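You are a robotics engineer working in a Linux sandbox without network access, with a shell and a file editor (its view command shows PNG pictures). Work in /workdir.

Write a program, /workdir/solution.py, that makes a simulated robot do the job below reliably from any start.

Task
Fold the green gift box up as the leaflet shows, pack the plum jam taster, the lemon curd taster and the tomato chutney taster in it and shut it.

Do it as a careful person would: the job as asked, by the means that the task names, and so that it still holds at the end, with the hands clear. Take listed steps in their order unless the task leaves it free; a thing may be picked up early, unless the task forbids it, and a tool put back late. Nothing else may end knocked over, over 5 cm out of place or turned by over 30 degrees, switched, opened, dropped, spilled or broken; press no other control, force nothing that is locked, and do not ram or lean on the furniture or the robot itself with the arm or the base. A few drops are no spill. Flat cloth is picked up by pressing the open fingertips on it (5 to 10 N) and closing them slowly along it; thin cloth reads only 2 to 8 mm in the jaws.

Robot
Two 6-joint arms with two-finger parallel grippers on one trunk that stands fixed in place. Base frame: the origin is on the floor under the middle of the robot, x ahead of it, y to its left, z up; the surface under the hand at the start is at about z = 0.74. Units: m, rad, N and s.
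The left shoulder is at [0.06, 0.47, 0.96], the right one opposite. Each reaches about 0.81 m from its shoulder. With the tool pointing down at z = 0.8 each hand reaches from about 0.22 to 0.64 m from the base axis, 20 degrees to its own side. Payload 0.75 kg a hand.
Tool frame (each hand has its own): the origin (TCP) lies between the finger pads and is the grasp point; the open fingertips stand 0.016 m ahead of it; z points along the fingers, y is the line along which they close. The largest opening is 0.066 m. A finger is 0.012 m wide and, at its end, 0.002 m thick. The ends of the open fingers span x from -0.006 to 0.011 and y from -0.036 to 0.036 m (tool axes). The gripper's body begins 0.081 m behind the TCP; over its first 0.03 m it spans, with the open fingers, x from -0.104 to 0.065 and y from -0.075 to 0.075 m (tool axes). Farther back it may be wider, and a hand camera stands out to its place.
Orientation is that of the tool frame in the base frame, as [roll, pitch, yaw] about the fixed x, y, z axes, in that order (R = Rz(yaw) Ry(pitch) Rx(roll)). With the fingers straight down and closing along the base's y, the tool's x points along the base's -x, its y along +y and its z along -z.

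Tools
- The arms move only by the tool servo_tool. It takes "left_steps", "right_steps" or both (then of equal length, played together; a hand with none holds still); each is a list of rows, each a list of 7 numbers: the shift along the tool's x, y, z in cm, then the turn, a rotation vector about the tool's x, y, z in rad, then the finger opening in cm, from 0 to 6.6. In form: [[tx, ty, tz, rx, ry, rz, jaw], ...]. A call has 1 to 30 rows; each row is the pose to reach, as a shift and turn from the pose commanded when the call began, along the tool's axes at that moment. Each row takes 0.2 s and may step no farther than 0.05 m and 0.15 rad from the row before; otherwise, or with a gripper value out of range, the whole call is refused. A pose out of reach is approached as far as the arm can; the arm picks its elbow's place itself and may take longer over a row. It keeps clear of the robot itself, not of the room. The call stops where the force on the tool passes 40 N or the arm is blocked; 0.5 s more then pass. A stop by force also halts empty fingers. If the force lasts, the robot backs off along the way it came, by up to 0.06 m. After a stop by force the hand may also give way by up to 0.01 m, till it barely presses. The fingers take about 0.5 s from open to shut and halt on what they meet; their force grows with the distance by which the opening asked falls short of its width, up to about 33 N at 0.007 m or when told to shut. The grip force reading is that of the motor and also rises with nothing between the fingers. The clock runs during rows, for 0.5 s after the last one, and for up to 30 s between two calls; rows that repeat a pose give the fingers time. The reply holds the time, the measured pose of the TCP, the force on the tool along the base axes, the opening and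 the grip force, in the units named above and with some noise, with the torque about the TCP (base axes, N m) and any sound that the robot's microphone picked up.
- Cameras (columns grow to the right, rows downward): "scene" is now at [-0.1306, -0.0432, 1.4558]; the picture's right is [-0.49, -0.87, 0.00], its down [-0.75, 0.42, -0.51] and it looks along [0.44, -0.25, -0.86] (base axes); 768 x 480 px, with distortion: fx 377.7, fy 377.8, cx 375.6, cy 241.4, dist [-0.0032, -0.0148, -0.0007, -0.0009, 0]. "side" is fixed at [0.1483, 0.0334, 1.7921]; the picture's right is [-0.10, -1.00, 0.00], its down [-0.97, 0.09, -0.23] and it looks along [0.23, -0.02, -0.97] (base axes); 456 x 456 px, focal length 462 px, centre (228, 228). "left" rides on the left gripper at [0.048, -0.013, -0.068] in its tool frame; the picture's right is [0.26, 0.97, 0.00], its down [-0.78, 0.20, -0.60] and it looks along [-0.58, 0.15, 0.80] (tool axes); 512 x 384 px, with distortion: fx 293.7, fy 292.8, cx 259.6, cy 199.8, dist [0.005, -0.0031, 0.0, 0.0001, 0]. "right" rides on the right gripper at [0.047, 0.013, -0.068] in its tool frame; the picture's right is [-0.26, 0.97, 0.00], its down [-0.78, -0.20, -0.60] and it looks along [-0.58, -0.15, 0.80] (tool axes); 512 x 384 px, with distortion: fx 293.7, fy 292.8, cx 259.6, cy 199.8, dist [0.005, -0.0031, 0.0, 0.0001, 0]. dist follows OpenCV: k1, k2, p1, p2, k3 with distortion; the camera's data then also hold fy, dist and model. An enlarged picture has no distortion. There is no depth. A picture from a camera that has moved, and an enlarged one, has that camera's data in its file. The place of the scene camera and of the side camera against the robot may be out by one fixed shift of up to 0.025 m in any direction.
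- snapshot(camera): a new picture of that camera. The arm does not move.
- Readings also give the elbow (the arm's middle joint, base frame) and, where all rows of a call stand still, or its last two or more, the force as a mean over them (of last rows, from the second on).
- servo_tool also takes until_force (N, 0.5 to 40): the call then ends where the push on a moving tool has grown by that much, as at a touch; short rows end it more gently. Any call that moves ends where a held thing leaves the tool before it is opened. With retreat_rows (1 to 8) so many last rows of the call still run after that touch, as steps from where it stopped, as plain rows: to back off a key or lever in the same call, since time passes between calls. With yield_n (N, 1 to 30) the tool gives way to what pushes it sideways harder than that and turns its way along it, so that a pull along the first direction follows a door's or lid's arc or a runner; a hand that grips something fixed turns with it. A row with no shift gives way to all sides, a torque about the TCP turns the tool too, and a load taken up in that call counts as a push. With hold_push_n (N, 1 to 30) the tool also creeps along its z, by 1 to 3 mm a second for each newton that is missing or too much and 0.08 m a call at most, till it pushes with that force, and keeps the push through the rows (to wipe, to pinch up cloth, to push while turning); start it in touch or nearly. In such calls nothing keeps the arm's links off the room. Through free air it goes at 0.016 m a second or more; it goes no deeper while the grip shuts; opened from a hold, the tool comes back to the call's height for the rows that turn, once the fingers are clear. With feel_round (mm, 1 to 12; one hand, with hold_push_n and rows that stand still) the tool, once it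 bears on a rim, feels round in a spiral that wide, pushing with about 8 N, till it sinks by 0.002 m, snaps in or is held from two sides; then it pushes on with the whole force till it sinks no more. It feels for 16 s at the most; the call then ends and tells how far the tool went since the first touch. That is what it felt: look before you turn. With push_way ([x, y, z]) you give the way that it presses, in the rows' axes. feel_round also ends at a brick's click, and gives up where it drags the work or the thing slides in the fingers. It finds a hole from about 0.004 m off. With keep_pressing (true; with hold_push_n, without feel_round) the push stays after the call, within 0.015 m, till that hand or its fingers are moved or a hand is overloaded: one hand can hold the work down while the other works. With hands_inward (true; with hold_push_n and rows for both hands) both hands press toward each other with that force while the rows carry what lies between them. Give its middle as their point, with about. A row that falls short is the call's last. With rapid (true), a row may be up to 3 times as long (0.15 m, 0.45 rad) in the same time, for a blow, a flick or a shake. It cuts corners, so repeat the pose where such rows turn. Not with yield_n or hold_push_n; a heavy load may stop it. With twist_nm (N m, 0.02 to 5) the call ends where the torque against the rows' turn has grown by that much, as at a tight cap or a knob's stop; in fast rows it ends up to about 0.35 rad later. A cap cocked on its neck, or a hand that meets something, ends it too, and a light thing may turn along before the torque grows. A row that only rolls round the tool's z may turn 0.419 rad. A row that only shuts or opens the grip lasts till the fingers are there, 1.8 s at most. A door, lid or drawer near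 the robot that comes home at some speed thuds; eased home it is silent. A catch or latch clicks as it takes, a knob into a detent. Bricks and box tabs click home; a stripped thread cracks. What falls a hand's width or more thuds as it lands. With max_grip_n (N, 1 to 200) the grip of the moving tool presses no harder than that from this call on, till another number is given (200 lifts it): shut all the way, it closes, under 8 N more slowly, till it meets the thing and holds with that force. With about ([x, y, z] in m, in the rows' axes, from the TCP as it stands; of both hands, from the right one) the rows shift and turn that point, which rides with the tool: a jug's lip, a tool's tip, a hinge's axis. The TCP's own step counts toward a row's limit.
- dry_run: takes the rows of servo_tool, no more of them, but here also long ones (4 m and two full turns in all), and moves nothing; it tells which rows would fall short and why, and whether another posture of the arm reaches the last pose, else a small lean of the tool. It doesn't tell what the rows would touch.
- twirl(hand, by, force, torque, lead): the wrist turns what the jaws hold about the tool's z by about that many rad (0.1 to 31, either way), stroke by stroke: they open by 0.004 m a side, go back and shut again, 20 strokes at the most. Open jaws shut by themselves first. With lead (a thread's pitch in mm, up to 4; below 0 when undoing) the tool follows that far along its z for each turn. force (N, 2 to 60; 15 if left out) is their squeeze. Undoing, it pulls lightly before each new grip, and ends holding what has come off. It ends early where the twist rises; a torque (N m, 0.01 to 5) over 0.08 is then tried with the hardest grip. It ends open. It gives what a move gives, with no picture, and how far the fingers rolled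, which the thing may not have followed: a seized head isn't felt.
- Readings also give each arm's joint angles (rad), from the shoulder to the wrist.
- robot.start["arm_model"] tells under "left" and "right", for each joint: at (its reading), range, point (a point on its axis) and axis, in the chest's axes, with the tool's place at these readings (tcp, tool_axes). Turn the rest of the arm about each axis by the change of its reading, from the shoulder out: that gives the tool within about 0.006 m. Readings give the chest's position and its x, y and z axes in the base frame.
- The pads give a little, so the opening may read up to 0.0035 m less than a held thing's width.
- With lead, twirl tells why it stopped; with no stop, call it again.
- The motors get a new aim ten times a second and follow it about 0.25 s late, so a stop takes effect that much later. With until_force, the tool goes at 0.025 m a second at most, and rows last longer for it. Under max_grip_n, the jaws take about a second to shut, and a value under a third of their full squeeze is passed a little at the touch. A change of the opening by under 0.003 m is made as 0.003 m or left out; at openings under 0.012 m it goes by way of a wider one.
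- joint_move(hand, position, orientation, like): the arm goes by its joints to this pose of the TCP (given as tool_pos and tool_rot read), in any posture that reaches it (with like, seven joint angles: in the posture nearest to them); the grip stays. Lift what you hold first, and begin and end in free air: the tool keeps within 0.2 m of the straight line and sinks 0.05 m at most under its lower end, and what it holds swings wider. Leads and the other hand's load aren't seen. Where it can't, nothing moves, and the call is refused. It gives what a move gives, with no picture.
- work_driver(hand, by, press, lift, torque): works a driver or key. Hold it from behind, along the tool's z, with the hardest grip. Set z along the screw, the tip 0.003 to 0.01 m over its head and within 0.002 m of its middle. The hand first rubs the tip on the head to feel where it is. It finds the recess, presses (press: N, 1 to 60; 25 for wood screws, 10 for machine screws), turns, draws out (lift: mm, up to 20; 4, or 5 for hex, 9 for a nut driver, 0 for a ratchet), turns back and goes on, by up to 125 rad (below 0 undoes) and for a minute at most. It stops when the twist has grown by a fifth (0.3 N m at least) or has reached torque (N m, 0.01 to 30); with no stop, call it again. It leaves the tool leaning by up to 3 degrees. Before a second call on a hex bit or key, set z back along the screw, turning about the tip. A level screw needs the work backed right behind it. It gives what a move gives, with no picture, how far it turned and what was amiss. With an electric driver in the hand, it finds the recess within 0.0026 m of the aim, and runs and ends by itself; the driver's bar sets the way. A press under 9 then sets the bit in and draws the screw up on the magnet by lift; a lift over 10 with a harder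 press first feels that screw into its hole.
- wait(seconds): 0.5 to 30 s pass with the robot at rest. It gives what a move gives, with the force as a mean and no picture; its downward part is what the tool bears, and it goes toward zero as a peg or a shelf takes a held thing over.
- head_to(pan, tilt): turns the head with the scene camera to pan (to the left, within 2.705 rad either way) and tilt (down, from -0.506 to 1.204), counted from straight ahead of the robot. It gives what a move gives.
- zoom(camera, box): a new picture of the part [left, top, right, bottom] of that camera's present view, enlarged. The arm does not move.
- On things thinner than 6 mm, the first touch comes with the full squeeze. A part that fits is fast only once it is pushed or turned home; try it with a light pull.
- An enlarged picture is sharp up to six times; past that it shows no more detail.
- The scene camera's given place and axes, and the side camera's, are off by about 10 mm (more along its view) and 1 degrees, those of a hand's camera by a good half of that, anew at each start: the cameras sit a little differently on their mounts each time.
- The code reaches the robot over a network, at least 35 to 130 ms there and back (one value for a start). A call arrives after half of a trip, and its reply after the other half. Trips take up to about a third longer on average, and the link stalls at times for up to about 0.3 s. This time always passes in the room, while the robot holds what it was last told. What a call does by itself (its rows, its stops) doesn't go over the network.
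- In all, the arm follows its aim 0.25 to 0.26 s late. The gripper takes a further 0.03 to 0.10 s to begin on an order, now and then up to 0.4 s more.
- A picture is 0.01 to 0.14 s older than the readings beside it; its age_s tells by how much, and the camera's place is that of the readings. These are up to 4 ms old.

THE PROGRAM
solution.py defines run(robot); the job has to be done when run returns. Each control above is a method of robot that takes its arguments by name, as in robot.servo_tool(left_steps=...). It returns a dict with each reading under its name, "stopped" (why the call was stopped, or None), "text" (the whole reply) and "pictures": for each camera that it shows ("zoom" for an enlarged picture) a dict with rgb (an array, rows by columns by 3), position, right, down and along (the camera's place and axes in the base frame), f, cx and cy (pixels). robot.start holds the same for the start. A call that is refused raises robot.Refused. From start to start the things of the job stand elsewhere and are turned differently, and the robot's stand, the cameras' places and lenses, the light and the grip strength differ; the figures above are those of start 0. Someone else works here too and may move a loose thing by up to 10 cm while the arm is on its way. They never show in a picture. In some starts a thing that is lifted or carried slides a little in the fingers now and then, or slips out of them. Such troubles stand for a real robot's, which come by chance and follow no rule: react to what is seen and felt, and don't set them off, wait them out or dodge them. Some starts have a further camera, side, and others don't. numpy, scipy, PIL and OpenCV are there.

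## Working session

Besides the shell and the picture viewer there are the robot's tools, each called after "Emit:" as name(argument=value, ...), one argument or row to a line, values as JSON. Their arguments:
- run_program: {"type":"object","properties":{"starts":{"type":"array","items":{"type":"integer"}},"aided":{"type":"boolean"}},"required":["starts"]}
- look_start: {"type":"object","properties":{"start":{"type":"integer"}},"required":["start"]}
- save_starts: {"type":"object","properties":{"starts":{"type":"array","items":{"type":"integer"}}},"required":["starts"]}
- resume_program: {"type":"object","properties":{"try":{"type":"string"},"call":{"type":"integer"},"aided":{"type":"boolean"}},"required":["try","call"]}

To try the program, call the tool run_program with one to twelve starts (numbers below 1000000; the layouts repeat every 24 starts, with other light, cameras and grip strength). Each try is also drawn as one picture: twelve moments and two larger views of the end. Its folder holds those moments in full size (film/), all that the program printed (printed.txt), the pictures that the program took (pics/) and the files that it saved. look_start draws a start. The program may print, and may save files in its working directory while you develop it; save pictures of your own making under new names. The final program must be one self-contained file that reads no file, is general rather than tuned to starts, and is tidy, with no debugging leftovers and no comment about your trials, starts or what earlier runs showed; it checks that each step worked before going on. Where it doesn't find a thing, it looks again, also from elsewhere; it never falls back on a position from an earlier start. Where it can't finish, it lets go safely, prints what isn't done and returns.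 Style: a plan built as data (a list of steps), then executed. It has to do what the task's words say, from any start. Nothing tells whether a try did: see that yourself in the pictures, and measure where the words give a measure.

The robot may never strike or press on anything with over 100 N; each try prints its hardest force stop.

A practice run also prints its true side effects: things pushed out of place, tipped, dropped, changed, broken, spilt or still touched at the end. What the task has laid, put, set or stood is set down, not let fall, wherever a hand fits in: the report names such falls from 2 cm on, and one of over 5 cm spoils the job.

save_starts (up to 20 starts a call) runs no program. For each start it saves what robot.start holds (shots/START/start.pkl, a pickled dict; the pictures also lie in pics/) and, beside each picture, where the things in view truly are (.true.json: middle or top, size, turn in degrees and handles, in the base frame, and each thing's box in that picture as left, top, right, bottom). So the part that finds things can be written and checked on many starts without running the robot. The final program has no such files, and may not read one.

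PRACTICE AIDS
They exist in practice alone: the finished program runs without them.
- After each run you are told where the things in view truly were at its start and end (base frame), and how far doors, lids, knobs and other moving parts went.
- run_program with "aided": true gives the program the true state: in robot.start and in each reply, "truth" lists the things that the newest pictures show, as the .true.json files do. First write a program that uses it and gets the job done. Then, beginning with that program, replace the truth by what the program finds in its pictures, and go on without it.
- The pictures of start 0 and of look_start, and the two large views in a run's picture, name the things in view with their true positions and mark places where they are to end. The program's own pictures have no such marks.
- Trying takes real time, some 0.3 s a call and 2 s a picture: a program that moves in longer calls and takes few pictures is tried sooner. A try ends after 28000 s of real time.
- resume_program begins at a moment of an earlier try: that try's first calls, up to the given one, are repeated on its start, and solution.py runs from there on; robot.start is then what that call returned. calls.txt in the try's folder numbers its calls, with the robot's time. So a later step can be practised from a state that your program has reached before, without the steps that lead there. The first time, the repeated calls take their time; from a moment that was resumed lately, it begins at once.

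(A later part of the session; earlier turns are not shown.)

```bash
cd /workdir; ls; ls src dev; wc -l src/*; cat src/p1_base.py src/p4_rig.py
```

```text
dev
old
pics
runs
shots
solution.py
src
start0
dev:
008_start0.pkl
008_start23.pkl
b.sh
build.sh
dbg.py
dbg2.py
dbg_old.py
e1.py
e10.py
e11.py
e12.py
e13.py
e14.py
e15.py
e16.py
e17.py
e18.py
e19.py
e2.py
e20.py
e21.py
e22.py
e23.py
e24.py
e25.py
e26.py
e27.py
e28.py
e29.py
e3.py
e30.py
e31.py
e32.py
e33.py
e34.py
e35.py
e36.py
e37.py
e38.py
e39.py
e4.py
e40.py
e41.py
e42.py
e43.py
e44.py
e45.py
e46.py
e47.py
e48.py
e49.py
e5.py
e50.py
e51.py
e52.py
e6.py
e7.py
e8.py
e9.py
geo.py
kin0.py
lib0.py
mont.py
off.py
off2.py
sv.py
t1.py
t10.py
t11.py
t12.py
t13.py
t14.py
t15.py
t16.py
t17.py
t18.py
t19.py
t2.py
t20.py
t21.py
t22.py
t23.py
t23b.py
t24.py
t25.py
t26.py
t27.py
t28.py
t29.py
t3.py
t30.py
t31.py
t32.py
t33.py
t34.py
t35.py
t36.py
t37.py
t4.py
t5.py
t6.py
t7.py
t8.py
t9.py
util.py
vis0.py

src:
p1_base.py
p2_vision.py
p3_box.py
p4_rig.py
p5_find.py
p6_moves.py
p7_job.py
p8_steps.py
p9_plan.py
  260 src/p1_base.py
  111 src/p2_vision.py
  153 src/p3_box.py
  242 src/p4_rig.py
  208 src/p5_find.py
  158 src/p6_moves.py
  377 src/p7_job.py
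  277 src/p8_steps.py
   99 src/p9_plan.py
 1885 total
import itertools
import re

import cv2
import numpy as np
from scipy.ndimage import map_coordinates
from scipy.sparse.csgraph import shortest_path
from scipy.spatial import cKDTree
from scipy.spatial.transform import Rotation

inv = np.linalg.inv
norm = np.linalg.norm
HANDS = ("left", "right")
TABLE = 740.0
MOUNT = (177.0, 833.0)  # x and z of the top front edge of the plate that bears the arms
LEAFLET = (560.0, 1080.0)  # x and z of the top front edge of the space that is left to the leaflet


class Failed(Exception):
    """A step could not be done."""


# ---------------------------------------------------------------- geometry (mm)

def sind(a):
    return np.sin(np.radians(a))


def cosd(a):
    return np.cos(np.radians(a))


def unit(v):
    v = np.asarray(v, float)
    return v / norm(v)


def spin(vector):
    """Rotation matrix of a rotation vector."""
    return cv2.Rodrigues(np.asarray(vector, float))[0]


def rotvec(R):
    return Rotation.from_matrix(R).as_rotvec()


def pose(R=np.eye(3), p=(0, 0, 0)):
    T = np.eye(4)
    T[:3, :3], T[:3, 3] = R, p
    return T


def twist(x):
    return pose(spin(x[3:]), x[:3])


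def flat_pose(x, y, yaw):
    """Pose on the table; yaw in degrees."""
    return pose(spin([0, 0, np.radians(yaw)]), (x, y, TABLE))


def yaw_of(T):
    return np.degrees(np.arctan2(T[1, 0], T[0, 0]))


def hinged(point, axis, degrees):
    """The motion that turns about a line."""
    R = spin(np.asarray(axis, float) * np.radians(degrees))
    return pose(R, point - R @ point)


def carry(T, points):
    return np.asarray(points, float) @ T[:3, :3].T + T[:3, 3]


def blend(A, B, t):
    return pose(A[:3, :3] @ spin(t * rotvec(A[:3, :3].T @ B[:3, :3])), (1 - t) * A[:3, 3] + t * B[:3, 3])


def apart(A, B):
    return norm(A[:3, 3] - B[:3, 3]), norm(rotvec(A[:3, :3].T @ B[:3, :3]))


def solve_robust(residual, start, prior, scale, rounds=3):
    """Gauss-Newton with Cauchy weights; prior is the spread of each unknown about zero."""
    x = np.array(start, float)
    for _ in range(rounds):
        r = residual(x)
        J = np.array([(residual(x + e * prior * 1e-3) - r) / 1e-3 for e in np.eye(len(x))]).T
        w = 1 / (1 + (r / scale) ** 2) / scale ** 2
        H = J.T @ (J * w[:, None]) + np.eye(len(x))
        x -= prior * np.linalg.solve(H, J.T @ (w * r) + x / prior)
    return x, prior * np.sqrt(np.diag(inv(H)))


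# ---------------------------------------------------------------- the arms

TIP = np.array([3.3, 0.0, 16.0])
JOINTS = [0, 1, 3, 4, 5, 6]
PARKED = np.array([-0.1, -0.35, 1.9, 0.0, 1.55, -0.1])
STIFFNESS = np.array([50.0, 265.0, 227.0, 20.0, 45.0, 10.0])


def hand_balls(T, jaw):
    """Centres and radii of balls that cover a hand."""
    half = jaw / 2
    balls = np.array([(x, side * y, z, r) for side in (1, -1) for x, y, z, r in (
        (3, half + 2, 10, 7), (0, half + 8, -18, 15), (0, half + 16, -55, 26), (0, 60, -78, 18))] + [
        (0, 0, -100, 42), (-83, 0, -98, 30), (52, 0, -80, 26), (0, 0, -160, 45)])
    return carry(T, balls[:, :3]), balls[:, 3]


def from_mount(points):
    """Distance of points from the plate that bears the arms."""
    ahead, above = points[..., 0] - MOUNT[0], points[..., 2] - MOUNT[1]
    return np.where((ahead > 0) & (above > 0), np.hypot(ahead, above), np.maximum(ahead, above))


class Arm:
    """Kinematics of one arm, with its calibration and a model of its soft, sticky joints."""

    def __init__(self, name, start):
        model = start["arm_model"][name]
        chest = np.array(start["chest position"])
        self.name = name
        self.zero = np.array(model["at"])[JOINTS]
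        self.limits = np.array(model["range"])[JOINTS]
        self.points = 1000 * (np.array(model["point"])[JOINTS] + chest)
        self.axes = np.array([unit(a) for a in np.array(model["axis"])[JOINTS]])
        self.home = pose(spin(rotvec(np.array(model["tool_axes"]).T)), 1000 * (model["tcp"] + chest))
        self.offset = np.zeros(6)
        self.droop = np.zeros(6)
        self.mount = np.eye(4)
        self.learnt = np.zeros((2, 6))
        self.read(start)
        self.jaw = self.width
        self.resume()

    def chain(self, q):
        T, axes, points = np.eye(4), [], []
        for axis, point, angle in zip(self.axes, self.points, q - self.zero):
            axes.append(T[:3, :3] @ axis)
            points.append(T[:3, :3] @ point + T[:3, 3])
            R = spin(axis * angle)
            T = T @ pose(R, point - R @ point)
        return T @ self.home, np.array(axes), np.array(points)

    def weight(self, q):
        """Torque of the arm's own weight on each joint (N m)."""
        T, axes, p = self.chain(q)
        centres = np.array([p[0], 0.3 * p[1] + 0.7 * p[2], (p[2] + p[3]) / 2, (p[3] + p[4]) / 2,
                            (p[4] + p[5]) / 2, carry(T, (-14, 0, -100))])
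        force = 9.81e-3 * np.array([0, 0.79, 0.32, 0.41, 0.115, 0.7])
        lever = np.cumsum((centres * force[:, None])[::-1], 0)[::-1] - p * np.cumsum(force[::-1])[::-1, None]
        return lever[:, 0] * axes[:, 1] - lever[:, 1] * axes[:, 0]

    def balls(self, q):
        """Centres and radii of balls that cover the hand and the forearm."""
        T, _, points = self.chain(q + self.offset)
        centres, radii = hand_balls(T, self.width)
        return np.vstack([centres, np.linspace(points[4], points[2], 6)]), np.r_[radii, np.full(6, 40)]

    def inverse(self, T, q):
        """Joint angles near q that give the nominal pose T, or None."""
        q = np.array(q, float)
        for _ in range(60):
            F, axes, points = self.chain(q)
            error = np.r_[(T[:3, 3] - F[:3, 3]) / 300, rotvec(T[:3, :3] @ F[:3, :3].T)]
            if np.abs(error).max() < 2e-5:
                return q
            J = np.vstack([np.cross(axes, F[:3, 3] - points).T / 300, axes.T])
            step = np.linalg.solve(J.T @ J + 1e-5 * np.eye(6), J.T @ error)
            q += step * min(1, 0.3 / np.abs(step).max())
        return None

    def bend(self, q):
        return self.offset + self.droop * self.weight(q)

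    def true_pose(self, q):
        return self.chain(q + self.bend(q))[0]

    def reach(self, T, near):
        """Joint readings at which the tool truly is at T, or None."""
        q = self.inverse(T, near + self.offset)
        if q is None:
            return None
        q = q - self.bend(q - self.offset)
        inside = np.all(q > self.limits[:, 0] + 0.02) and np.all(q < self.limits[:, 1] - 0.02)
        return q if inside else None

    def postures(self, T):
        """Both sets of joint angles, wrist flipped or not, that give the pose T."""
        wrist = carry(T, (0, 0, -200)) - self.points[0]
        for roll, turn in itertools.product((0.0, -1.2, 1.2), (0.0, -2.0, 2.0)):
            seed = np.array([self.zero[0], 0.4, 1.0, roll, 1.0, turn])
            now = self.chain(seed)[2][4] - self.points[0]
            seed[0] += np.arctan2(wrist[1], wrist[0]) - np.arctan2(now[1], now[0])
            q = self.inverse(T, seed)
            if q is not None and 0 < q[2] < np.pi:
                flipped = q * (1, 1, 1, 1, -1, 1) + (0, 0, 0, np.pi, 0, np.pi)
                return [(angles + np.pi) % (2 * np.pi) - np.pi for angles in (q, flipped)]
        return []

    def posture(self, path):
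        """Joint readings at the path's first pose from which all of it is easiest, or None."""
        best = (-np.inf, None)
        for q in self.postures(path[0]):
            track = [self.reach(path[0], q)]
            for A, B in zip(path, path[1:]):
                for t in np.linspace(0, 1, 2 + int(apart(A, B)[1] / 0.08))[1:]:
                    track.append(None if track[-1] is None else self.reach(blend(A, B, t), track[-1]))
            if track[-1] is not None:
                room = min((track - self.limits[:, 0]).min(), (self.limits[:, 1] - track).min(), 0.3)
                score = room - 0.01 * np.abs(track[0] - self.q).sum()
                best = max(best, (score, track[0]), key=lambda option: option[0])
        return best[1]

    def read(self, reply):
        key = self.name + "_"
        self.read_pose = pose(Rotation.from_euler("xyz", reply[key + "tool_rot"]).as_matrix(),
                              1000 * np.array(reply[key + "tool_pos"]))
        self.q = np.array(reply[key + "joint angles"])[JOINTS]
        F, axes, points = self.chain(self.q)
        J = np.vstack([np.cross(axes, F[:3, 3] - points).T / 0.3, axes.T / 1e-3, np.eye(6) / 5e-4])
        error = np.r_[(self.read_pose[:3, 3] - F[:3, 3]) / 0.3,
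                      rotvec(self.read_pose[:3, :3] @ F[:3, :3].T) / 1e-3, np.zeros(6)]
        self.q = self.q + np.linalg.lstsq(J, error, rcond=None)[0]
        self.pose = self.true_pose(self.q)
        self.width = 1000 * reply[key + "width"]
        self.force = np.array(reply.get(key + "mean force", reply[key + "force"]))

    def resume(self, commanded=None):
        """Take the present place as the one that is wanted."""
        self.commanded = self.read_pose if commanded is None else commanded
        self.want, self.goal = self.q.copy(), self.pose
        self.slip, self.push = np.zeros(6), np.zeros(3)

    def lead(self, q, slip, push):
        """How far the joints' aims must lie beyond q to get there and to press with push (N)."""
        T, axes, points = self.chain(q)
        pressing = np.cross(axes, carry(T, TIP) - points) @ push / 1000
        weight = self.weight(q)
        sag = -np.array([0, 2.7, 3.1, 8, 8, 0]) * 1e-3 * weight
        load = np.abs(weight - pressing)
        friction = 1e-3 * (np.array([4.5, 1.0, 1.0, 3.0, 2.0, 4.5]) + np.array([1.5, 1.6, 2.3, 3, 3, 0]) * load)
        learnt = self.learnt[0] * (1 - slip) / 2 + self.learnt[1] * (1 + slip) / 2
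        return sag + friction * slip + learnt + pressing / STIFFNESS

    def stiffness(self):
        """Force on the fingertips for each mm that they give way."""
        T, axes, points = self.chain(self.q)
        levers = np.cross(axes, carry(T, TIP) - points)
        return 1000 * inv(levers.T @ (levers / STIFFNESS[:, None]))

    def learn(self, before):
        """Refine the friction model from a move through free air."""
        moved = (np.abs(self.slip) > 0.95) & ((self.q - before) * self.slip > -1e-3)
        for j in np.flatnonzero(moved):
            side = int(self.slip[j] > 0)
            self.learnt[side, j] = np.clip(self.learnt[side, j] + 0.7 * (self.want[j] - self.q[j]), -0.012, 0.012)


# ---------------------------------------------------------------- moving and looking

def hand_pose(tip, pointing, closing, finger=0.0):
    """Tool pose with the fingertips' middle at tip; with finger, the point that far along closing is at tip."""
    z = unit(pointing)
    y = unit(closing - z * np.dot(closing, z))
    R = np.c_[np.cross(y, z), y, z]
    return pose(R, tip - R @ (TIP + (0, finger, 0)))


def tip_of(T, finger=0.0):
    return carry(T, TIP + (0, finger, 0))


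class Rig:
    """The robot with calibrated arms; poses are true poses in the base frame."""

    def __init__(self, robot):
        self.robot = robot
        self.arms = {name: Arm(name, robot.start) for name in HANDS}
        self.scene = View(robot.start["pictures"]["scene"])
        self.scene_error = np.eye(4)
        self.reply = robot.start
        self.obstacle = np.zeros((1, 3))
        self.clicks = 0

    def note(self, reply):
        self.reply = reply
        self.clicks += "".join(re.findall(r"heard:.*", reply["text"])).count("click")
        for arm in self.arms.values():
            arm.read(reply)
        return reply

    def look(self, hand):
        arm = self.arms[hand]
        view = View(self.robot.snapshot(camera=hand)["pictures"][hand])
        view.hand, view.q, view.load = hand, arm.q, arm.weight(arm.q)
        view.width, view.read_pose = arm.width, arm.read_pose
        view.pose = arm.pose @ arm.mount
        return view

    def look_around(self):
        self.scene = View(self.robot.snapshot(camera="scene")["pictures"]["scene"])
        self.scene.pose = self.scene.given @ self.scene_error
        return self.scene

    def look_at(self, points, margin=12):
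        """An enlarged picture of the scene camera that holds these points, with a margin in its pixels."""
        height, width = self.scene.rgb.shape[:2]
        pixels = self.scene.project(points)
        low, high = pixels.min(0) - margin, pixels.max(0) + margin
        half = max((high - low)[0] / width, (high - low)[1] / height, 1 / 6) * np.array([width, height]) / 2
        half = np.minimum(half, (width / 2, height / 2))
        middle = np.clip((low + high) / 2, half, (width, height) - half)
        box = [float(c) for c in (*(middle - half), *(middle + half))]
        view = View(self.robot.zoom(camera="scene", box=box)["pictures"]["zoom"])
        view.pose = view.given @ self.scene_error
        return view

    def turn_head(self, point):
        offset = np.asarray(point) - (-120, 0, 1460)
        self.note(self.robot.head_to(pan=float(np.arctan2(offset[1], offset[0])),
                                     tilt=float(min(1.2, np.arctan2(-offset[2], norm(offset[:2]))))))
        return self.look_around()

    def balls(self):
        """Centres and radii of balls that cover both arms."""
        return [np.concatenate(part) for part in zip(*(arm.balls(arm.q) for arm in self.arms.values()))]

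    def swing(self, hand, q):
        """Go to these joint angles by the joints."""
        arm = self.arms[hand]
        T = arm.chain(q)[0]
        self.note(self.robot.joint_move(
            hand=hand, position=list(T[:3, 3] / 1000), like=list(np.insert(q, 2, 0.0)),
            orientation=list(Rotation.from_matrix(T[:3, :3]).as_euler("xyz"))))
        arm.resume(None if self.reply["stopped"] else T)

    def swing_costs(self, hand, stops):
        """For each pair of joint poses, the way's length plus a charge for coming near anything."""
        arm, other = self.arms[hand], self.arms[HANDS[hand == "left"]]
        things, (others, sizes) = cKDTree(self.obstacle), other.balls(other.q)
        costs = np.zeros((len(stops), len(stops)))
        for (i, a), (j, b) in itertools.combinations(enumerate(stops), 2):
            length = np.abs((b - a) * (1, 1, 1, 0.5, 0.5, 0.3)).max()
            way = [arm.balls(q) for q in np.linspace(a, b, 4 + int(length / 0.06))]
            centres, radii = np.array([balls[0] for balls in way]), way[0][1]
            x, z = centres[..., 0], centres[..., 2]
            room = np.min([things.query(centres)[0], z - TABLE - 40,
                           from_mount(centres), np.maximum(LEAFLET[0] - x, z - LEAFLET[1]),
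                           (norm(centres[:, :, None] - others, axis=-1) - sizes).min(-1)], 0)
            near = np.maximum(0, 45 - (room - radii).min(1)) / 20
            costs[i, j] = costs[j, i] = 0.4 + length + 0.3 * np.sum(near[1:-1] ** 3)
        return costs

    def go_round(self, hand, goal):
        """Go to these joint angles by the way that keeps clear of the box, the room and the other arm."""
        arm = self.arms[hand]
        if np.abs(arm.q - goal).max() < 0.03:
            return
        stops = [arm.q, goal]
        for q in (arm.q, goal):
            stops += [q + (0, -0.5, 0, 0, 0, 0), q + (0, -0.5, 0.5, 0, 0, 0),
                      np.r_[q[0], PARKED[1:3], q[3:]], np.r_[PARKED[:3], q[3:]]]
        stops = np.clip(stops, arm.limits[:, 0] + 0.02, arm.limits[:, 1] - 0.02)
        costs, here = self.swing_costs(hand, stops), 0
        while here != 1:
            step = shortest_path(costs, indices=1, return_predecessors=True)[1][here]
            if step < 0:
                raise Failed(f"the {hand} arm finds no free way")
            try:
                self.swing(hand, stops[step])
                here = step
            except self.robot.Refused:
                costs[here, step] = costs[step, here] = 0

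    def park(self, hand):
        self.go_round(hand, PARKED)

    def travel(self, hand, path):
        """Go through free air to the first of these poses, in the posture that suits them all."""
        q = self.arms[hand].posture(path)
        if q is None:
            raise Failed(f"the {hand} hand can't reach {np.round(tip_of(path[-1]))}")
        self.go_round(hand, q)

    def rows_to(self, hand, last, target, count):
        """Rows of (pose, joint angles, opening, push) from the last one to an Aim; None if a joint would jump."""
        T0, q, jaw, push = last
        rows = []
        for t in np.arange(1, count + 1) / count:
            T = blend(T0, target.pose, t)
            before, q = q, self.arms[hand].reach(T, q)
            if q is None or np.abs(q - before).max() > 0.3:
                return None
            rows.append((T, q, jaw if target.jaw is None else jaw + t * (target.jaw - jaw), push + t * (target.push - push)))
        return rows

    def plan_rows(self, paths, pace):
        """Cut the hands' paths into rows, more of them where a wrist has to turn fast."""
        rows = {hand: [(arm.goal, arm.want, arm.jaw, arm.push)] for hand, arm in self.arms.items() if hand in paths}
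        for aims in zip(*paths.values()):
            gaps = [(*apart(rows[hand][-1][0], aim.pose), norm(aim.push - rows[hand][-1][3])) for hand, aim in zip(paths, aims)]
            count = int(np.ceil(max(max(d / pace, a / min(0.1, pace / 100), f / 4, 0.01) for d, a, f in gaps) - 1e-6))
            for finer in (1, 2, 4, 8):
                more = [self.rows_to(hand, rows[hand][-1], aim, finer * count) for hand, aim in zip(paths, aims)]
                if all(more):
                    break
            else:
                raise Failed(f"a hand can't get to {np.round(tip_of(aims[more.index(None)].pose))}")
            for hand, new in zip(paths, more):
                rows[hand] += new
        return {hand: own[1:] for hand, own in rows.items()}

    def short_rows(self, orders):
        """The hands' rows of (commanded pose, opening), with more rows wherever a step would be too long."""
        last = [self.arms[hand].commanded for hand in orders]
        finer = {hand: [] for hand in orders}
        for rows in zip(*orders.values()):
            gaps = [apart(before, T) for before, (T, _) in zip(last, rows)]
            count = 1 + int(max(max(d / 48, a / 0.135) for d, a in gaps))
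            for hand, before, (T, jaw) in zip(orders, last, rows):
                finer[hand] += [(blend(before, T, (i + 1) / count), jaw) for i in range(count)]
            last = [T for T, _ in rows]
        return finer

    def send(self, orders, holding):
        """Give the hands their rows; card that slides out of the jaws doesn't end them."""
        while any(orders.values()):
            orders, steps = self.short_rows(orders), {}
            for hand, rows in orders.items():
                shifts = [(inv(self.arms[hand].commanded) @ T, jaw) for T, jaw in rows[:30]]
                steps[hand + "_steps"] = [[*(T[:3, 3] / 10), *rotvec(T[:3, :3]), jaw / 10] for T, jaw in shifts]
            stopped = self.note(self.robot.servo_tool(**steps))["stopped"]
            slid = re.search(r"row (\d+).*held thing left", stopped or "")
            if stopped and (holding or not slid):
                for arm in self.arms.values():
                    arm.resume()
                raise Failed(f"a move was {stopped}")
            for hand, rows in orders.items():
                self.arms[hand].commanded = rows[:30][-1][0]
                del rows[:int(slid[1]) - 1 if stopped else 30]
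            for hand, arm in self.arms.items() if stopped else ():
                orders.setdefault(hand, [(arm.commanded, arm.jaw)] * max(map(len, orders.values())))
                arm.commanded = arm.read_pose

    def move(self, paths, pace=30.0, free=False, ease=0.001, holding=False):
        """Play the hands' paths (lists of Aim) together; pace is in mm a row."""
        orders, before = {hand: [] for hand in paths}, {hand: self.arms[hand].q for hand in paths}
        for hand, rows in self.plan_rows(paths, pace).items():
            arm = self.arms[hand]
            for arm.goal, q, arm.jaw, arm.push in rows:
                arm.slip = np.clip(arm.slip + (q - arm.want) / ease, -1, 1)
                arm.want = q
                orders[hand].append((arm.chain(q + arm.lead(q, arm.slip, arm.push))[0], arm.jaw))
        self.send(orders, holding)
        for hand in paths if free else ():
            self.arms[hand].learn(before[hand])

    def limit_grip(self, hand, force):
        """From now on the hand squeezes no harder than this (N)."""
        still = [[0, 0, 0, 0, 0, 0, self.arms[hand].jaw / 10]]
        self.note(self.robot.servo_tool(max_grip_n=force, **{hand + "_steps": still}))

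    def miss(self, hand):
        arm = self.arms[hand]
        return tip_of(arm.pose) - tip_of(arm.goal)

    def settle(self, hands, tolerance=1.0, tries=3):
        """Correct free hands till they are where they were sent."""
        for _ in range(tries):
            off = [hand for hand in hands if norm(self.miss(hand)) > tolerance]
            if not off:
                return
            for hand in off:
                arm = self.arms[hand]
                error = arm.want - arm.q
                arm.slip = np.where(np.abs(error) > 0.001, np.sign(error), 0.8 * arm.slip)
            self.move({hand: [Aim(self.arms[hand].goal)] for hand in off}, free=True)

    def follow(self, paths, pace, limit, ways=1, tolerance=2.0):
        """Play paths against a load: where a hand trails, it adds up to limit (N) till it has caught up."""
        loads = {hand: np.zeros(3) for hand in paths}
        for aims in zip(*paths.values()):
            for _ in range(4):
                self.move({hand: [Aim(aim.pose, aim.jaw, aim.push + loads[hand])]
                           for hand, aim in zip(paths, aims)}, pace)
                misses = {hand: ways * self.miss(hand) for hand in paths}
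                for hand, miss in misses.items():
                    load = loads[hand] - 0.8 * ways * (self.arms[hand].stiffness() @ miss)
                    loads[hand] = load * min(1, limit / norm(load))
                if max(map(norm, misses.values())) < tolerance:
                    break


class Aim:
    """A pose to reach, with the opening (mm) and the force to press with (N, base axes)."""

    def __init__(self, pose, jaw=None, push=(0, 0, 0)):
        self.pose, self.jaw, self.push = pose, jaw, np.array(push, float)
```

```bash
cd /workdir; cat src/p6_moves.py src/p7_job.py
```

```text
# ---------------------------------------------------------------- hand paths, in the box's frame

U, V, UP = np.eye(3)


def toward(tilt, azimuth):
    """A direction that leans by tilt from straight down."""
    return np.array([sind(tilt) * cosd(azimuth), sind(tilt) * sind(azimuth), -cosd(tilt)])


def fingertip(tip, pointing, closing, jaw, finger=0, push=(0, 0, 0)):
    """Aim for the middle of the fingertips, or with finger +1 or -1 for the tip on that side of closing."""
    return Aim(hand_pose(np.asarray(tip, float), pointing, np.asarray(closing, float), finger * jaw / 2), jaw, push)


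def drawn_back(aim, back, up=0):
    return Aim(pose(p=(0, 0, up)) @ aim.pose @ pose(p=(0, 0, -back)), aim.jaw)


def with_jaw(aim, jaw):
    return Aim(aim.pose, jaw)


def mirrored(aim, side):
    """An aim made for the left side, on the given side."""
    M = np.diag([1.0, side, 1, 1])
    return Aim(M @ aim.pose @ M, aim.jaw, aim.push * (1, side, 1))


def fork(angle, depth, slant, lean, jaw=66, push=(0, 0, 0)):
    """From the left, one finger behind the back wall and the other before it."""
    F = frame("back", {"back": angle})
    pointing = np.array([-cosd(lean) * sind(slant), -cosd(lean) * cosd(slant), sind(lean)])
    tip = carry(F, (102, 90 - depth, 0 if jaw else CARD / 2))
    tip[2] = max(tip[2], 2.6)
    return fingertip(tip, F[:3, :3] @ pointing, -F[:3, 2], jaw, 1, push)


def astride(F, point, pointing, inside, outside):
    """The fingertips that far inside and outside of a panel's middle plane, with the hand's camera on top."""
    pointing, normal = F[:3, :3] @ pointing, F[:3, 2]
    middle = carry(F, (*point, CARD / 2)) + normal * (inside - outside) / 2
    return fingertip(middle, pointing, normal * -np.sign(np.cross(normal, pointing)[2]), inside + outside)


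def at_ear(wall, angle, along, inside, outside, low=False):
    """The left hand at the crease between a wall and its left ear."""
    end, radius, slant, lean = (1, 48 - 6 * low, 19, 5) if wall == "back" else (-1, 42 - 18 * low, 58, 0)
    pointing = -V * cosd(slant) - end * U * sind(slant) - UP * sind(lean)
    return astride(frame(wall, {wall: angle}), (end * (56.5 + radius), 90 + along), pointing, inside, outside)


def at_front_wall(angle, jaw):
    """The left hand astride the front wall."""
    return astride(frame("front", {"front": angle}), (-98, 25), U * cosd(15) - V * sind(15), jaw / 2, jaw / 2)


def on_side_wall(outer, rolled, inset, tilt, lean, jaw=None, gap=0, force=0):
    """The left hand's upper finger on the left inner wall; with no jaw given, the other backs the outer wall."""
    F = frame("left inner", {"left outer": outer, "left top": rolled / 2, "left inner": rolled / 2})
    ray = lambda angle: V * cosd(angle) + UP * sind(angle)
    tip = carry(F, (5, 226.7, 0)) - inset * ray(max(outer + rolled, 114 - tilt)) + gap * V
    tip = tip + 2 * ray(-tilt) * (outer + rolled < 170)
    tip[2] = max(tip[2], 4.5)
    return fingertip(tip, U * sind(lean) - ray(90 - tilt) * cosd(lean), ray(-tilt),
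                     (95 - tip[1]) / cosd(tilt) if jaw is None else jaw, -1, force * F[:3, 2])


class Edge:
    """A panel's free edge, worked by the outer finger of a hand that stands over it."""

    def __init__(self, hinge, outward, radius, roll):
        self.hinge, self.outward = np.array([*hinge, CARD / 2]), np.asarray(outward, float)
        self.radius, self.roll = radius, roll

    def ray(self, angle):
        return self.outward * cosd(angle) + UP * sind(angle)

    def finger(self, tip, tilt, jaw, push):
        return fingertip(tip, -self.ray(90 - tilt), self.roll * self.outward, jaw, self.roll, push)

    def at_rim(self, angle, gap=0, clear=0, squeeze=0, down=0):
        """The fingertip against the rim, level with the panel's underside."""
        tip = self.hinge + (self.radius + gap) * self.ray(angle) + (clear - CARD / 2) * self.ray(angle + 90)
        return self.finger(tip, 8, 66, -squeeze * self.ray(angle) - down * UP)

    def behind(self, angle, gap=0, squeeze=0):
        """The fingertip a little way under the rim, or behind the panel once that is steep."""
        tilt, jaw = np.interp(angle, (70, 150), (15, 20)), np.interp(angle, (70, 150), (66, 40))
        rim = self.hinge + self.radius * self.ray(angle) - CARD / 2 * self.ray(angle + 90)
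        tip = rim - 8 * self.ray(max(angle, 84 - tilt)) + gap * self.outward
        tip[2] = max(tip[2], 2.5)
        return self.finger(tip, tilt, jaw, -squeeze * self.ray(angle))


def side_edge(side):
    return Edge((5, side * 165.1), side * V, 61.6, -1)


def pressing(place, side, tilt, azimuth, jaw, roll):
    """Both fingertips side by side on the flat card, the hand leaning to its own side."""
    pointing = toward(tilt, -side * azimuth)
    closing = spin(pointing * np.radians(roll)) @ np.cross(UP, pointing)
    return fingertip((*place, CARD + 5 * sind(tilt)), pointing, closing, jaw)


def at_lid_foot(angle, jaw, depth=14, push=(0, 0, 0)):
    """The left hand astride the lid, just above the back wall."""
    aim = astride(frame("back", {"back": angle}), (143, 82.2 - depth), -V * cosd(19) - U * sind(19), jaw / 2, jaw / 2)
    return Aim(aim.pose, jaw, push)


def at_side_wall(side, height, jaw, force=0, middle=90):
    """A hand astride a finished side wall."""
    return mirrored(fingertip((5, middle, height), U * sind(33) - UP * cosd(33), V, jaw, push=-force * UP), side)


def at_jar(place, tilt, azimuth, jaw):
    """The right hand on the lid of a jar that stands at place."""
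    pointing = toward(tilt, azimuth)
    return fingertip(place + (JAR_HEIGHT - 15) * UP, pointing, np.cross(pointing, UP), jaw)


def over_front_wall(side, jaw):
    """A hand astride the finished box's front wall."""
    return mirrored(fingertip((-56.5, 42, 52), toward(40, -90), U, jaw), side)


def at_flap(angles, angle, jaw):
    """The left hand astride the flap of the upright lid."""
    F = frame("flap", angles | {"flap": angle})
    return fingertip(carry(F, (266, 63, CARD / 2)), F[:3, :3] @ (-V * cosd(22) - U * sind(22)), F[:3, 2], jaw)


def at_wing(angles, along, inside, outside):
    """The left hand at the crease between the upright lid and its left wing."""
    return astride(frame("lid", angles), (180, 82.2 + along), -V * cosd(15) - U * sind(15), inside, outside)


def on_wall_top(side, height=0, force=0):
    """Shut fingers on top of a finished side wall, leaning away from the lid."""
    return mirrored(fingertip((-5, 91, 69 + height), toward(42, -90), -V, 0, push=-force * UP), side)


def over_corner(lid, flap, tilt, force=0, jaw=None):
    """The left hand's fingers on the outsides of lid and flap; with a jaw given, on the lid alone."""
    angles = {"back": 90, "lid": lid, "flap": flap}
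    L, F = frame("lid", angles), frame("flap", angles)
    across = U * cosd(tilt) + UP * sind(tilt)
    if jaw is None:
        front = carry(F, (230.7 + 34, 10, 0))
        jaw = (L[:3, 3] - front) @ L[:3, 2] / (across @ L[:3, 2])
        rear = front + jaw * across
    else:
        rear = carry(L, (230.7 - 30, 10, 0))
    return fingertip(rear, toward(tilt, 0), across, jaw, 1, force * L[:3, 2])


# ---------------------------------------------------------------- the work on the table

SIDE = {"left": LEFT, "right": RIGHT}
LEVEL = np.array([1, 1, 0])
JAR_FOOT = TABLE + 4
JAR_POINTS = np.array([(JAR_WIDTH / 2 * r * cosd(a), JAR_WIDTH / 2 * r * sind(a), z)
                       for a in range(0, 360, 20) for r, z in ((1, 5), (1, 22), (1, JAR_HEIGHT), (0.5, JAR_HEIGHT))])


class Job:
    """The robot and what it knows of the table; aims are given in the box's frame."""

    def __init__(self, robot):
        self.rig = Rig(robot)
        self.box, self.jars, self.clutter = None, {}, np.zeros((0, 3))
        self.blanks, self.blank_views = [], []
        self.station = self.hold = None
        self.locked = set()
        self.attempt = 0

    def things(self, without=None):
        """Points on the leaflet's foot, the tray and the jars."""
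        jars = [JAR_POINTS + foot for name, foot in self.jars.items() if name != without]
        return np.vstack([np.zeros((1, 3)), self.clutter, *jars])

    def expect(self, box):
        self.box = box
        self.rig.obstacle = np.vstack([box.points(), self.things()])

    def placed(self, aim, at=None):
        B = self.box.pose if at is None else at
        return Aim(B @ aim.pose, aim.jaw, B[:3, :3] @ aim.push)

    def approach(self, hand, aims):
        """Go to the first aim, in a posture that suits them all."""
        self.rig.travel(hand, [self.placed(aim).pose for aim in aims])

    def play(self, hand, aims, pace=30, **options):
        self.rig.move({hand: [self.placed(aim) for aim in aims]}, pace, **options)

    def place(self, hand, aims, pace=30):
        """Go through free air and come to rest exactly at the last aim."""
        self.play(hand, aims, pace, free=True)
        self.rig.settle([hand])

    def firm(self, hand, aims, pace=7, limit=6, ways=1):
        self.rig.follow({hand: [self.placed(aim) for aim in aims]}, pace, limit, ways)

    def dwell(self, seconds=8):
        """Give a crease time to set."""
        self.rig.note(self.rig.robot.wait(seconds=seconds))

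    def survey(self, doubtful=()):
        """Look at the box and fit its place and its creases, the doubtful ones from scratch."""
        box = self.box
        for margin in (12, 60, 12, 60, 12):
            sighting = Sighting(self.rig.look_at(box.points(), margin), self.rig.balls())
            guess = box
            box, support = sighting.fit(sighting.search(box) if margin > 12 else box, doubtful)
            if margin == 12 and support > 25 and apart(guess.pose, box.pose)[0] < 25:
                return self.expect(box)
        raise Failed("the box does not show clearly")

    def confirm(self):
        """Before a hand comes down on the loose box: is it still where it was?"""
        before = self.box.pose
        self.survey()
        distance, turn = apart(before, self.box.pose)
        if distance > 12 or turn > 0.08:
            raise Failed("the box has been moved")

    def find_jars(self, names=LABELS):
        """Look for jars beside the box, then all over the table; those that don't show are forgotten."""
        for name in names:
            self.jars.pop(name, None)
        for low, high in (((200, -450), (680, 220)), ((150, -600), (800, 0)), ((150, -50), (800, 550))):
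            missing = [name for name in names if name not in self.jars]
            if missing:
                corners = [(x, y, JAR_FOOT + JAR_HEIGHT) for x, y in itertools.product(*zip(low, high))]
                view = self.rig.look_at(corners, 0)
                found = {name: find_jar(view, name, low, high, JAR_FOOT) for name in missing}
                self.jars.update({name: foot for name, foot in found.items() if foot is not None})
        self.expect(self.box)

    def clear_view(self):
        """Park the hands that hold nothing."""
        for hand in HANDS:
            if self.hold is None or hand != self.hold.hand:
                self.rig.park(hand)

    def take_hold(self, hold):
        if hold is not self.hold:
            self.release()
            if hold is not None:
                hold.take(self)
                self.hold = hold
                self.survey()

    def release(self):
        hold, self.hold = self.hold, None
        if hold is not None:
            hold.release(self)
            self.rig.park(hold.hand)

    def back_off(self):
        """After a mishap: let go, draw each low hand back along its fingers and park it."""
        for hand in sorted(HANDS, key=lambda hand: self.hold is not None and hand == self.hold.hand):
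            arm = self.rig.arms[hand]
            for back, up in ((85, 25), (50, 50), (0, 80)):
                if np.abs(arm.q - PARKED).max() < 0.1:
                    break
                arm.resume()
                here = Aim(arm.pose, min(66, arm.width + 14))
                try:
                    self.rig.move({hand: [here, here, drawn_back(here, back), drawn_back(here, back, up)]}, 12)
                    break
                except (Failed, self.rig.robot.Refused):
                    continue
        self.hold = self.station = None
        self.clear_view()


# ---------------------------------------------------------------- finding the blank and calibrating on it

GAZES = ((340, 50, TABLE), (380, 300, TABLE), (380, -200, TABLE))
VIEWPOINTS = (((-90, 60, 150), 0, 0, 66), ((-60, 90, 110), 30, 40, 66), ((-60, 110, 110), 40, -30, 66),
              ((20, 110, 130), 20, 80, 66), ((-90, 40, 120), 15, -30, 40))


def find_box(job):
    job.clear_view()
    for gaze in GAZES:
        blank = find_blank(job.rig.turn_head(gaze))
        if blank is not None:
            job.expect(Box(blank))
            job.rig.turn_head(GAZES[0])
            return
    raise Failed("no green blank is in sight")


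def hand_views(job, hand):
    """Pictures of the flat blank from one hand in several postures."""
    arm, side, views = job.rig.arms[hand], SIDE[hand], []
    for offset, tilt, roll, jaw in VIEWPOINTS:
        T = hand_pose(job.box.pose[:3, 3] + offset * np.array([1, side, 1]), toward(tilt, -90 * side), V)
        T = T @ pose(spin([0, 0, np.radians(roll * side)]))
        homeward = pose(p=25 * unit((arm.points[0] - T[:3, 3]) * LEVEL))
        for _ in range(12):
            if arm.posture([inv(homeward) @ T, T]) is None:
                T = homeward @ T
        job.rig.travel(hand, [T])
        job.rig.move({hand: [Aim(T, jaw)] * 2}, free=True)
        views.append(job.rig.look(hand))
    job.rig.park(hand)
    return views


def calibrate_on_blank(job):
    """Learn how the arms and the cameras truly stand, then note what else is on the table."""
    rig = job.rig
    job.survey()
    blank, views = job.box.pose, [rig.look_at(job.box.points())]
    views[0].rim = fit_blank(views[0], inv(views[0].pose) @ blank)[1]
    for hand, arm in rig.arms.items():
        own = hand_views(job, hand)
        arm.mount = fit_mount(own + [view for earlier in job.blank_views for view in earlier if view.hand == hand])
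        for view in own:
            view.pose = arm.true_pose(view.q) @ arm.mount
            guess = Sighting(view).slide(Box(blank), (16, 8, 4))
            view.rim = fit_blank(view, inv(view.pose) @ guess.pose)[1]
        if sum(len(view.rim[0]) > 60 for view in own) < 3:
            raise Failed(f"the {hand} hand's camera does not see the blank")
        views += [view for view in own if len(view.rim[0]) > 60]
    job.survey()
    if apart(blank, job.box.pose)[0] > 3:
        raise Failed("the box has been moved")
    rig.scene_error, blank = calibrate(rig.arms, job.blank_views + [views], job.blanks + [blank])
    job.blanks.append(blank)
    job.blank_views.append(views)
    for arm in rig.arms.values():
        arm.read(rig.reply)
        arm.goal = arm.true_pose(arm.want)
    job.clutter = find_clutter(rig.look_around())
    job.expect(Box(flat_pose(*blank[:2, 3], yaw_of(blank))))
    job.find_jars()


# ---------------------------------------------------------------- moving the box

def room_for(aims, things):
    """How far a hand stays from things and from the arms' plate at these aims (base frame)."""
    centres, radii = (np.concatenate(part) for part in zip(*(hand_balls(aim.pose, aim.jaw) for aim in aims)))
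    return np.min(things.query(centres)[0] - radii), np.min(from_mount(centres) - radii)


def fingers_on_blank(job, hand, to):
    """The aims with which shut fingers can push the flat blank all the way: a function of (share, height, force)."""
    arm, start, things = job.rig.arms[hand], job.box.pose, cKDTree(job.things())
    best = (-np.inf, None)
    for (u, v), roll in itertools.product(((0, 135), (35, 135), (90, 115), (0, 195)), (0, 45, -45, 90, -90)):
        def finger(share, height=0, force=0, place=(u, SIDE[hand] * v, 4), roll=roll):
            tip = carry(blend(start, to, share), place) + height * UP
            away = (tip - arm.points[0]) * LEVEL
            pointing = toward(np.interp(norm(away), (480, 690), (3, 42)), np.degrees(np.arctan2(away[1], away[0])))
            return fingertip(tip, pointing, spin(pointing * np.radians(roll)) @ np.cross(UP, pointing), 0, push=-force * UP)

        way = [finger(0, 130), finger(0), finger(0.5), finger(1), finger(1, 130)]
        room = min(*room_for(way, things), 10)
        if room > best[0] and arm.posture([aim.pose for aim in way]) is not None:
            best = room, finger
    if best[1] is None:
        raise Failed(f"the {hand} hand can't reach the blank")
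    return best[1]


def slide_blank(job, to):
    """Slide the flat blank under the fingertips of both hands."""
    rig, fingers = job.rig, {hand: fingers_on_blank(job, hand, to) for hand in HANDS}

    def both(*stops):
        return {hand: [finger(*stop) for stop in stops] for hand, finger in fingers.items()}

    for hand, way in both((0, 130), (0,), (0.5,), (1,), (1, 130)).items():
        rig.travel(hand, [aim.pose for aim in way])
    job.confirm()
    rig.move(both((0, 130), (0, 8)), free=True)
    rig.settle(HANDS)
    rig.move(both((0,), (0, 0, 16)), 6)
    rig.follow(both(*((share, 0, 16) for share in (0.25, 0.5, 0.75, 1))), 6, 14, LEVEL)
    rig.move(both((1,), (1, 11), (1, 130)), 20)


def haul(job, to, way_in, afterwards=()):
    """Grip the box with the left hand at the last of three aims, slide it along and let go."""
    start, grip = job.box.pose, with_jaw(way_in[-1], 0)
    job.rig.travel("left", [start @ aim.pose for aim in way_in] + [to @ aim.pose for aim in way_in[::-1]])
    job.confirm()
    job.place("left", way_in[:2])
    job.place("left", way_in[2:], 15)
    job.play("left", [grip] * 3)
    job.rig.follow({"left": [job.placed(grip, blend(start, to, share)) for share in (0.5, 1)]}, 7, 4)
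    job.expect(Box(to, job.box.angles))
    if afterwards:
        job.play("left", afterwards, 5)
    job.play("left", way_in[-1:] * 2 + way_in[::-1], 15)


def move_box(job, to):
    """Move the box by the best handle that it has so far."""
    angles = job.box.angles
    if "left" in job.locked:
        at = at_side_wall(LEFT, 40, 30)
        haul(job, to, [drawn_back(at, 80), drawn_back(at, 45), at])
    elif angles["front"] > 60:
        at = at_front_wall(angles["front"], 36)
        haul(job, to, [drawn_back(at, 35, 80), drawn_back(at, 35), at], [at_front_wall(93, 0)])
    elif angles["back"] > 45:
        beside = at_lid_foot(angles["back"], 44, -70)
        haul(job, to, [drawn_back(beside, 0, 60), beside, at_lid_foot(angles["back"], 44)])
    else:
        slide_blank(job, to)
    job.expect(Box(to, angles))


class Station:
    """Where the box stands for a stage of the work. It may shift to the left, and ahead within play,
    to keep the box clear of other things and to leave the right hand room at these aims."""

    def __init__(self, x, y, yaw, play=(0, 0), aims=()):
        self.x, self.y, self.yaw, self.play, self.aims = x, y, yaw, play, aims

    def choose(self, job):
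        things, best = cKDTree(job.things()), (-np.inf, None)
        for dx, dy in sorted(itertools.product(range(self.play[0], self.play[1] + 1, 8), range(0, 49, 8)), key=norm):
            box = Box(flat_pose(self.x + dx, self.y + dy, self.yaw), job.box.angles)
            aims = [job.placed(aim, box.pose) for aim in self.aims]
            room = min(things.query(box.points())[0].min(), room_for(aims, things)[0] + 4 if aims else 12, 12)
            if room > best[0] + 1 and all(job.rig.arms["right"].posture([aim.pose]) is not None for aim in aims):
                best = room, box.pose
        return flat_pose(self.x, self.y, self.yaw) if best[1] is None else best[1]

    def bring(self, job):
        to = self.choose(job)
        for slack in (4 if job.station is self else 1, 1, 1.5, 2):
            distance, turn = apart(job.box.pose, to)
            if distance < 7 * slack and turn < 0.05 * slack:
                job.station = self
                return
            job.release()
            job.survey()
            move_box(job, to)
            job.clear_view()
            job.survey()
        raise Failed("the box won't go to its place")


# ---------------------------------------------------------------- holding the box

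class Pin:
    """Fingertips that press the box's floor onto the table."""

    def __init__(self, hand, place, tilt, azimuth, jaw, shove=0, roll=0, height=120):
        self.hand, self.shove, self.height = hand, shove, height
        self.aim = pressing(place, SIDE[hand], tilt, azimuth, jaw, roll)

    def take(self, job):
        arm, above = job.rig.arms[self.hand], drawn_back(self.aim, 20, self.height)
        job.approach(self.hand, [above, self.aim])
        job.confirm()
        job.place(self.hand, [above, drawn_back(self.aim, 20, self.height - 20)])
        job.place(self.hand, [drawn_back(self.aim, 0, 10)])
        force = 18
        job.play(self.hand, [self.aim, Aim(self.aim.pose, None, -force * UP)], 4)
        for _ in range(4):
            force = np.clip(force + 0.55 * (29 - norm(arm.force)), 10, 32)
            job.play(self.hand, [Aim(self.aim.pose, None, self.shove * U - force * UP)])
            if abs(29 - norm(arm.force)) < 2.5:
                break

    def release(self, job):
        here = Aim(job.rig.arms[self.hand].goal)
        job.rig.move({self.hand: [here, drawn_back(here, 0, 12), drawn_back(here, 20, self.height)]}, 20)


class LidHold:
    """The left hand holds the back wall upright and presses it down, by the lid's foot."""

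    hand = "left"

    def take(self, job):
        angle = job.box.angles["back"]
        beside, at = at_lid_foot(angle, 44, -70), at_lid_foot(angle, 44)
        job.approach("left", [drawn_back(beside, 0, 60), beside, at, at_lid_foot(91, 0)])
        job.confirm()
        job.place("left", [beside])
        job.place("left", [at], 15)
        job.play("left", [with_jaw(at, 0)] * 3)
        job.firm("left", [at_lid_foot(max(angle, 82), 0, push=-4 * UP), at_lid_foot(91, 0, push=-8 * UP)], ways=LEVEL)
        job.expect(job.box.changed(angles={"back": 90}))

    def release(self, job):
        beside = at_lid_foot(88, 44, -70)
        job.play("left", [at_lid_foot(89, 0)] + [at_lid_foot(89, 44)] * 3 + [beside, drawn_back(beside, 0, 80)])


class FrontHold:
    """A hand grips the finished box's front wall and presses it down."""

    def __init__(self, hand):
        self.hand, self.aim = hand, over_front_wall(SIDE[hand], 30)

    def take(self, job):
        job.approach(self.hand, [drawn_back(self.aim, 70), self.aim])
        job.confirm()
        job.place(self.hand, [drawn_back(self.aim, 35)])
        job.place(self.hand, [self.aim], 12)
        job.play(self.hand, [with_jaw(self.aim, 0)] * 4 + [Aim(self.aim.pose, 0, -14 * UP)])

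    def release(self, job):
        job.play(self.hand, [with_jaw(self.aim, 0), self.aim, self.aim, drawn_back(self.aim, 70)], 20)


class TopHold:
    """The right hand presses on top of the right side wall, out of the lid's way."""

    hand = "right"

    def take(self, job):
        job.approach("right", [drawn_back(on_wall_top(RIGHT, 8), 50), on_wall_top(RIGHT)])
        job.confirm()
        job.place("right", [drawn_back(on_wall_top(RIGHT, 8), 50), on_wall_top(RIGHT, 8)])
        job.play("right", [on_wall_top(RIGHT), on_wall_top(RIGHT, 0, 15)], 3)

    def release(self, job):
        job.play("right", [on_wall_top(RIGHT), on_wall_top(RIGHT, 12), drawn_back(on_wall_top(RIGHT, 100), 20)], 20)
```

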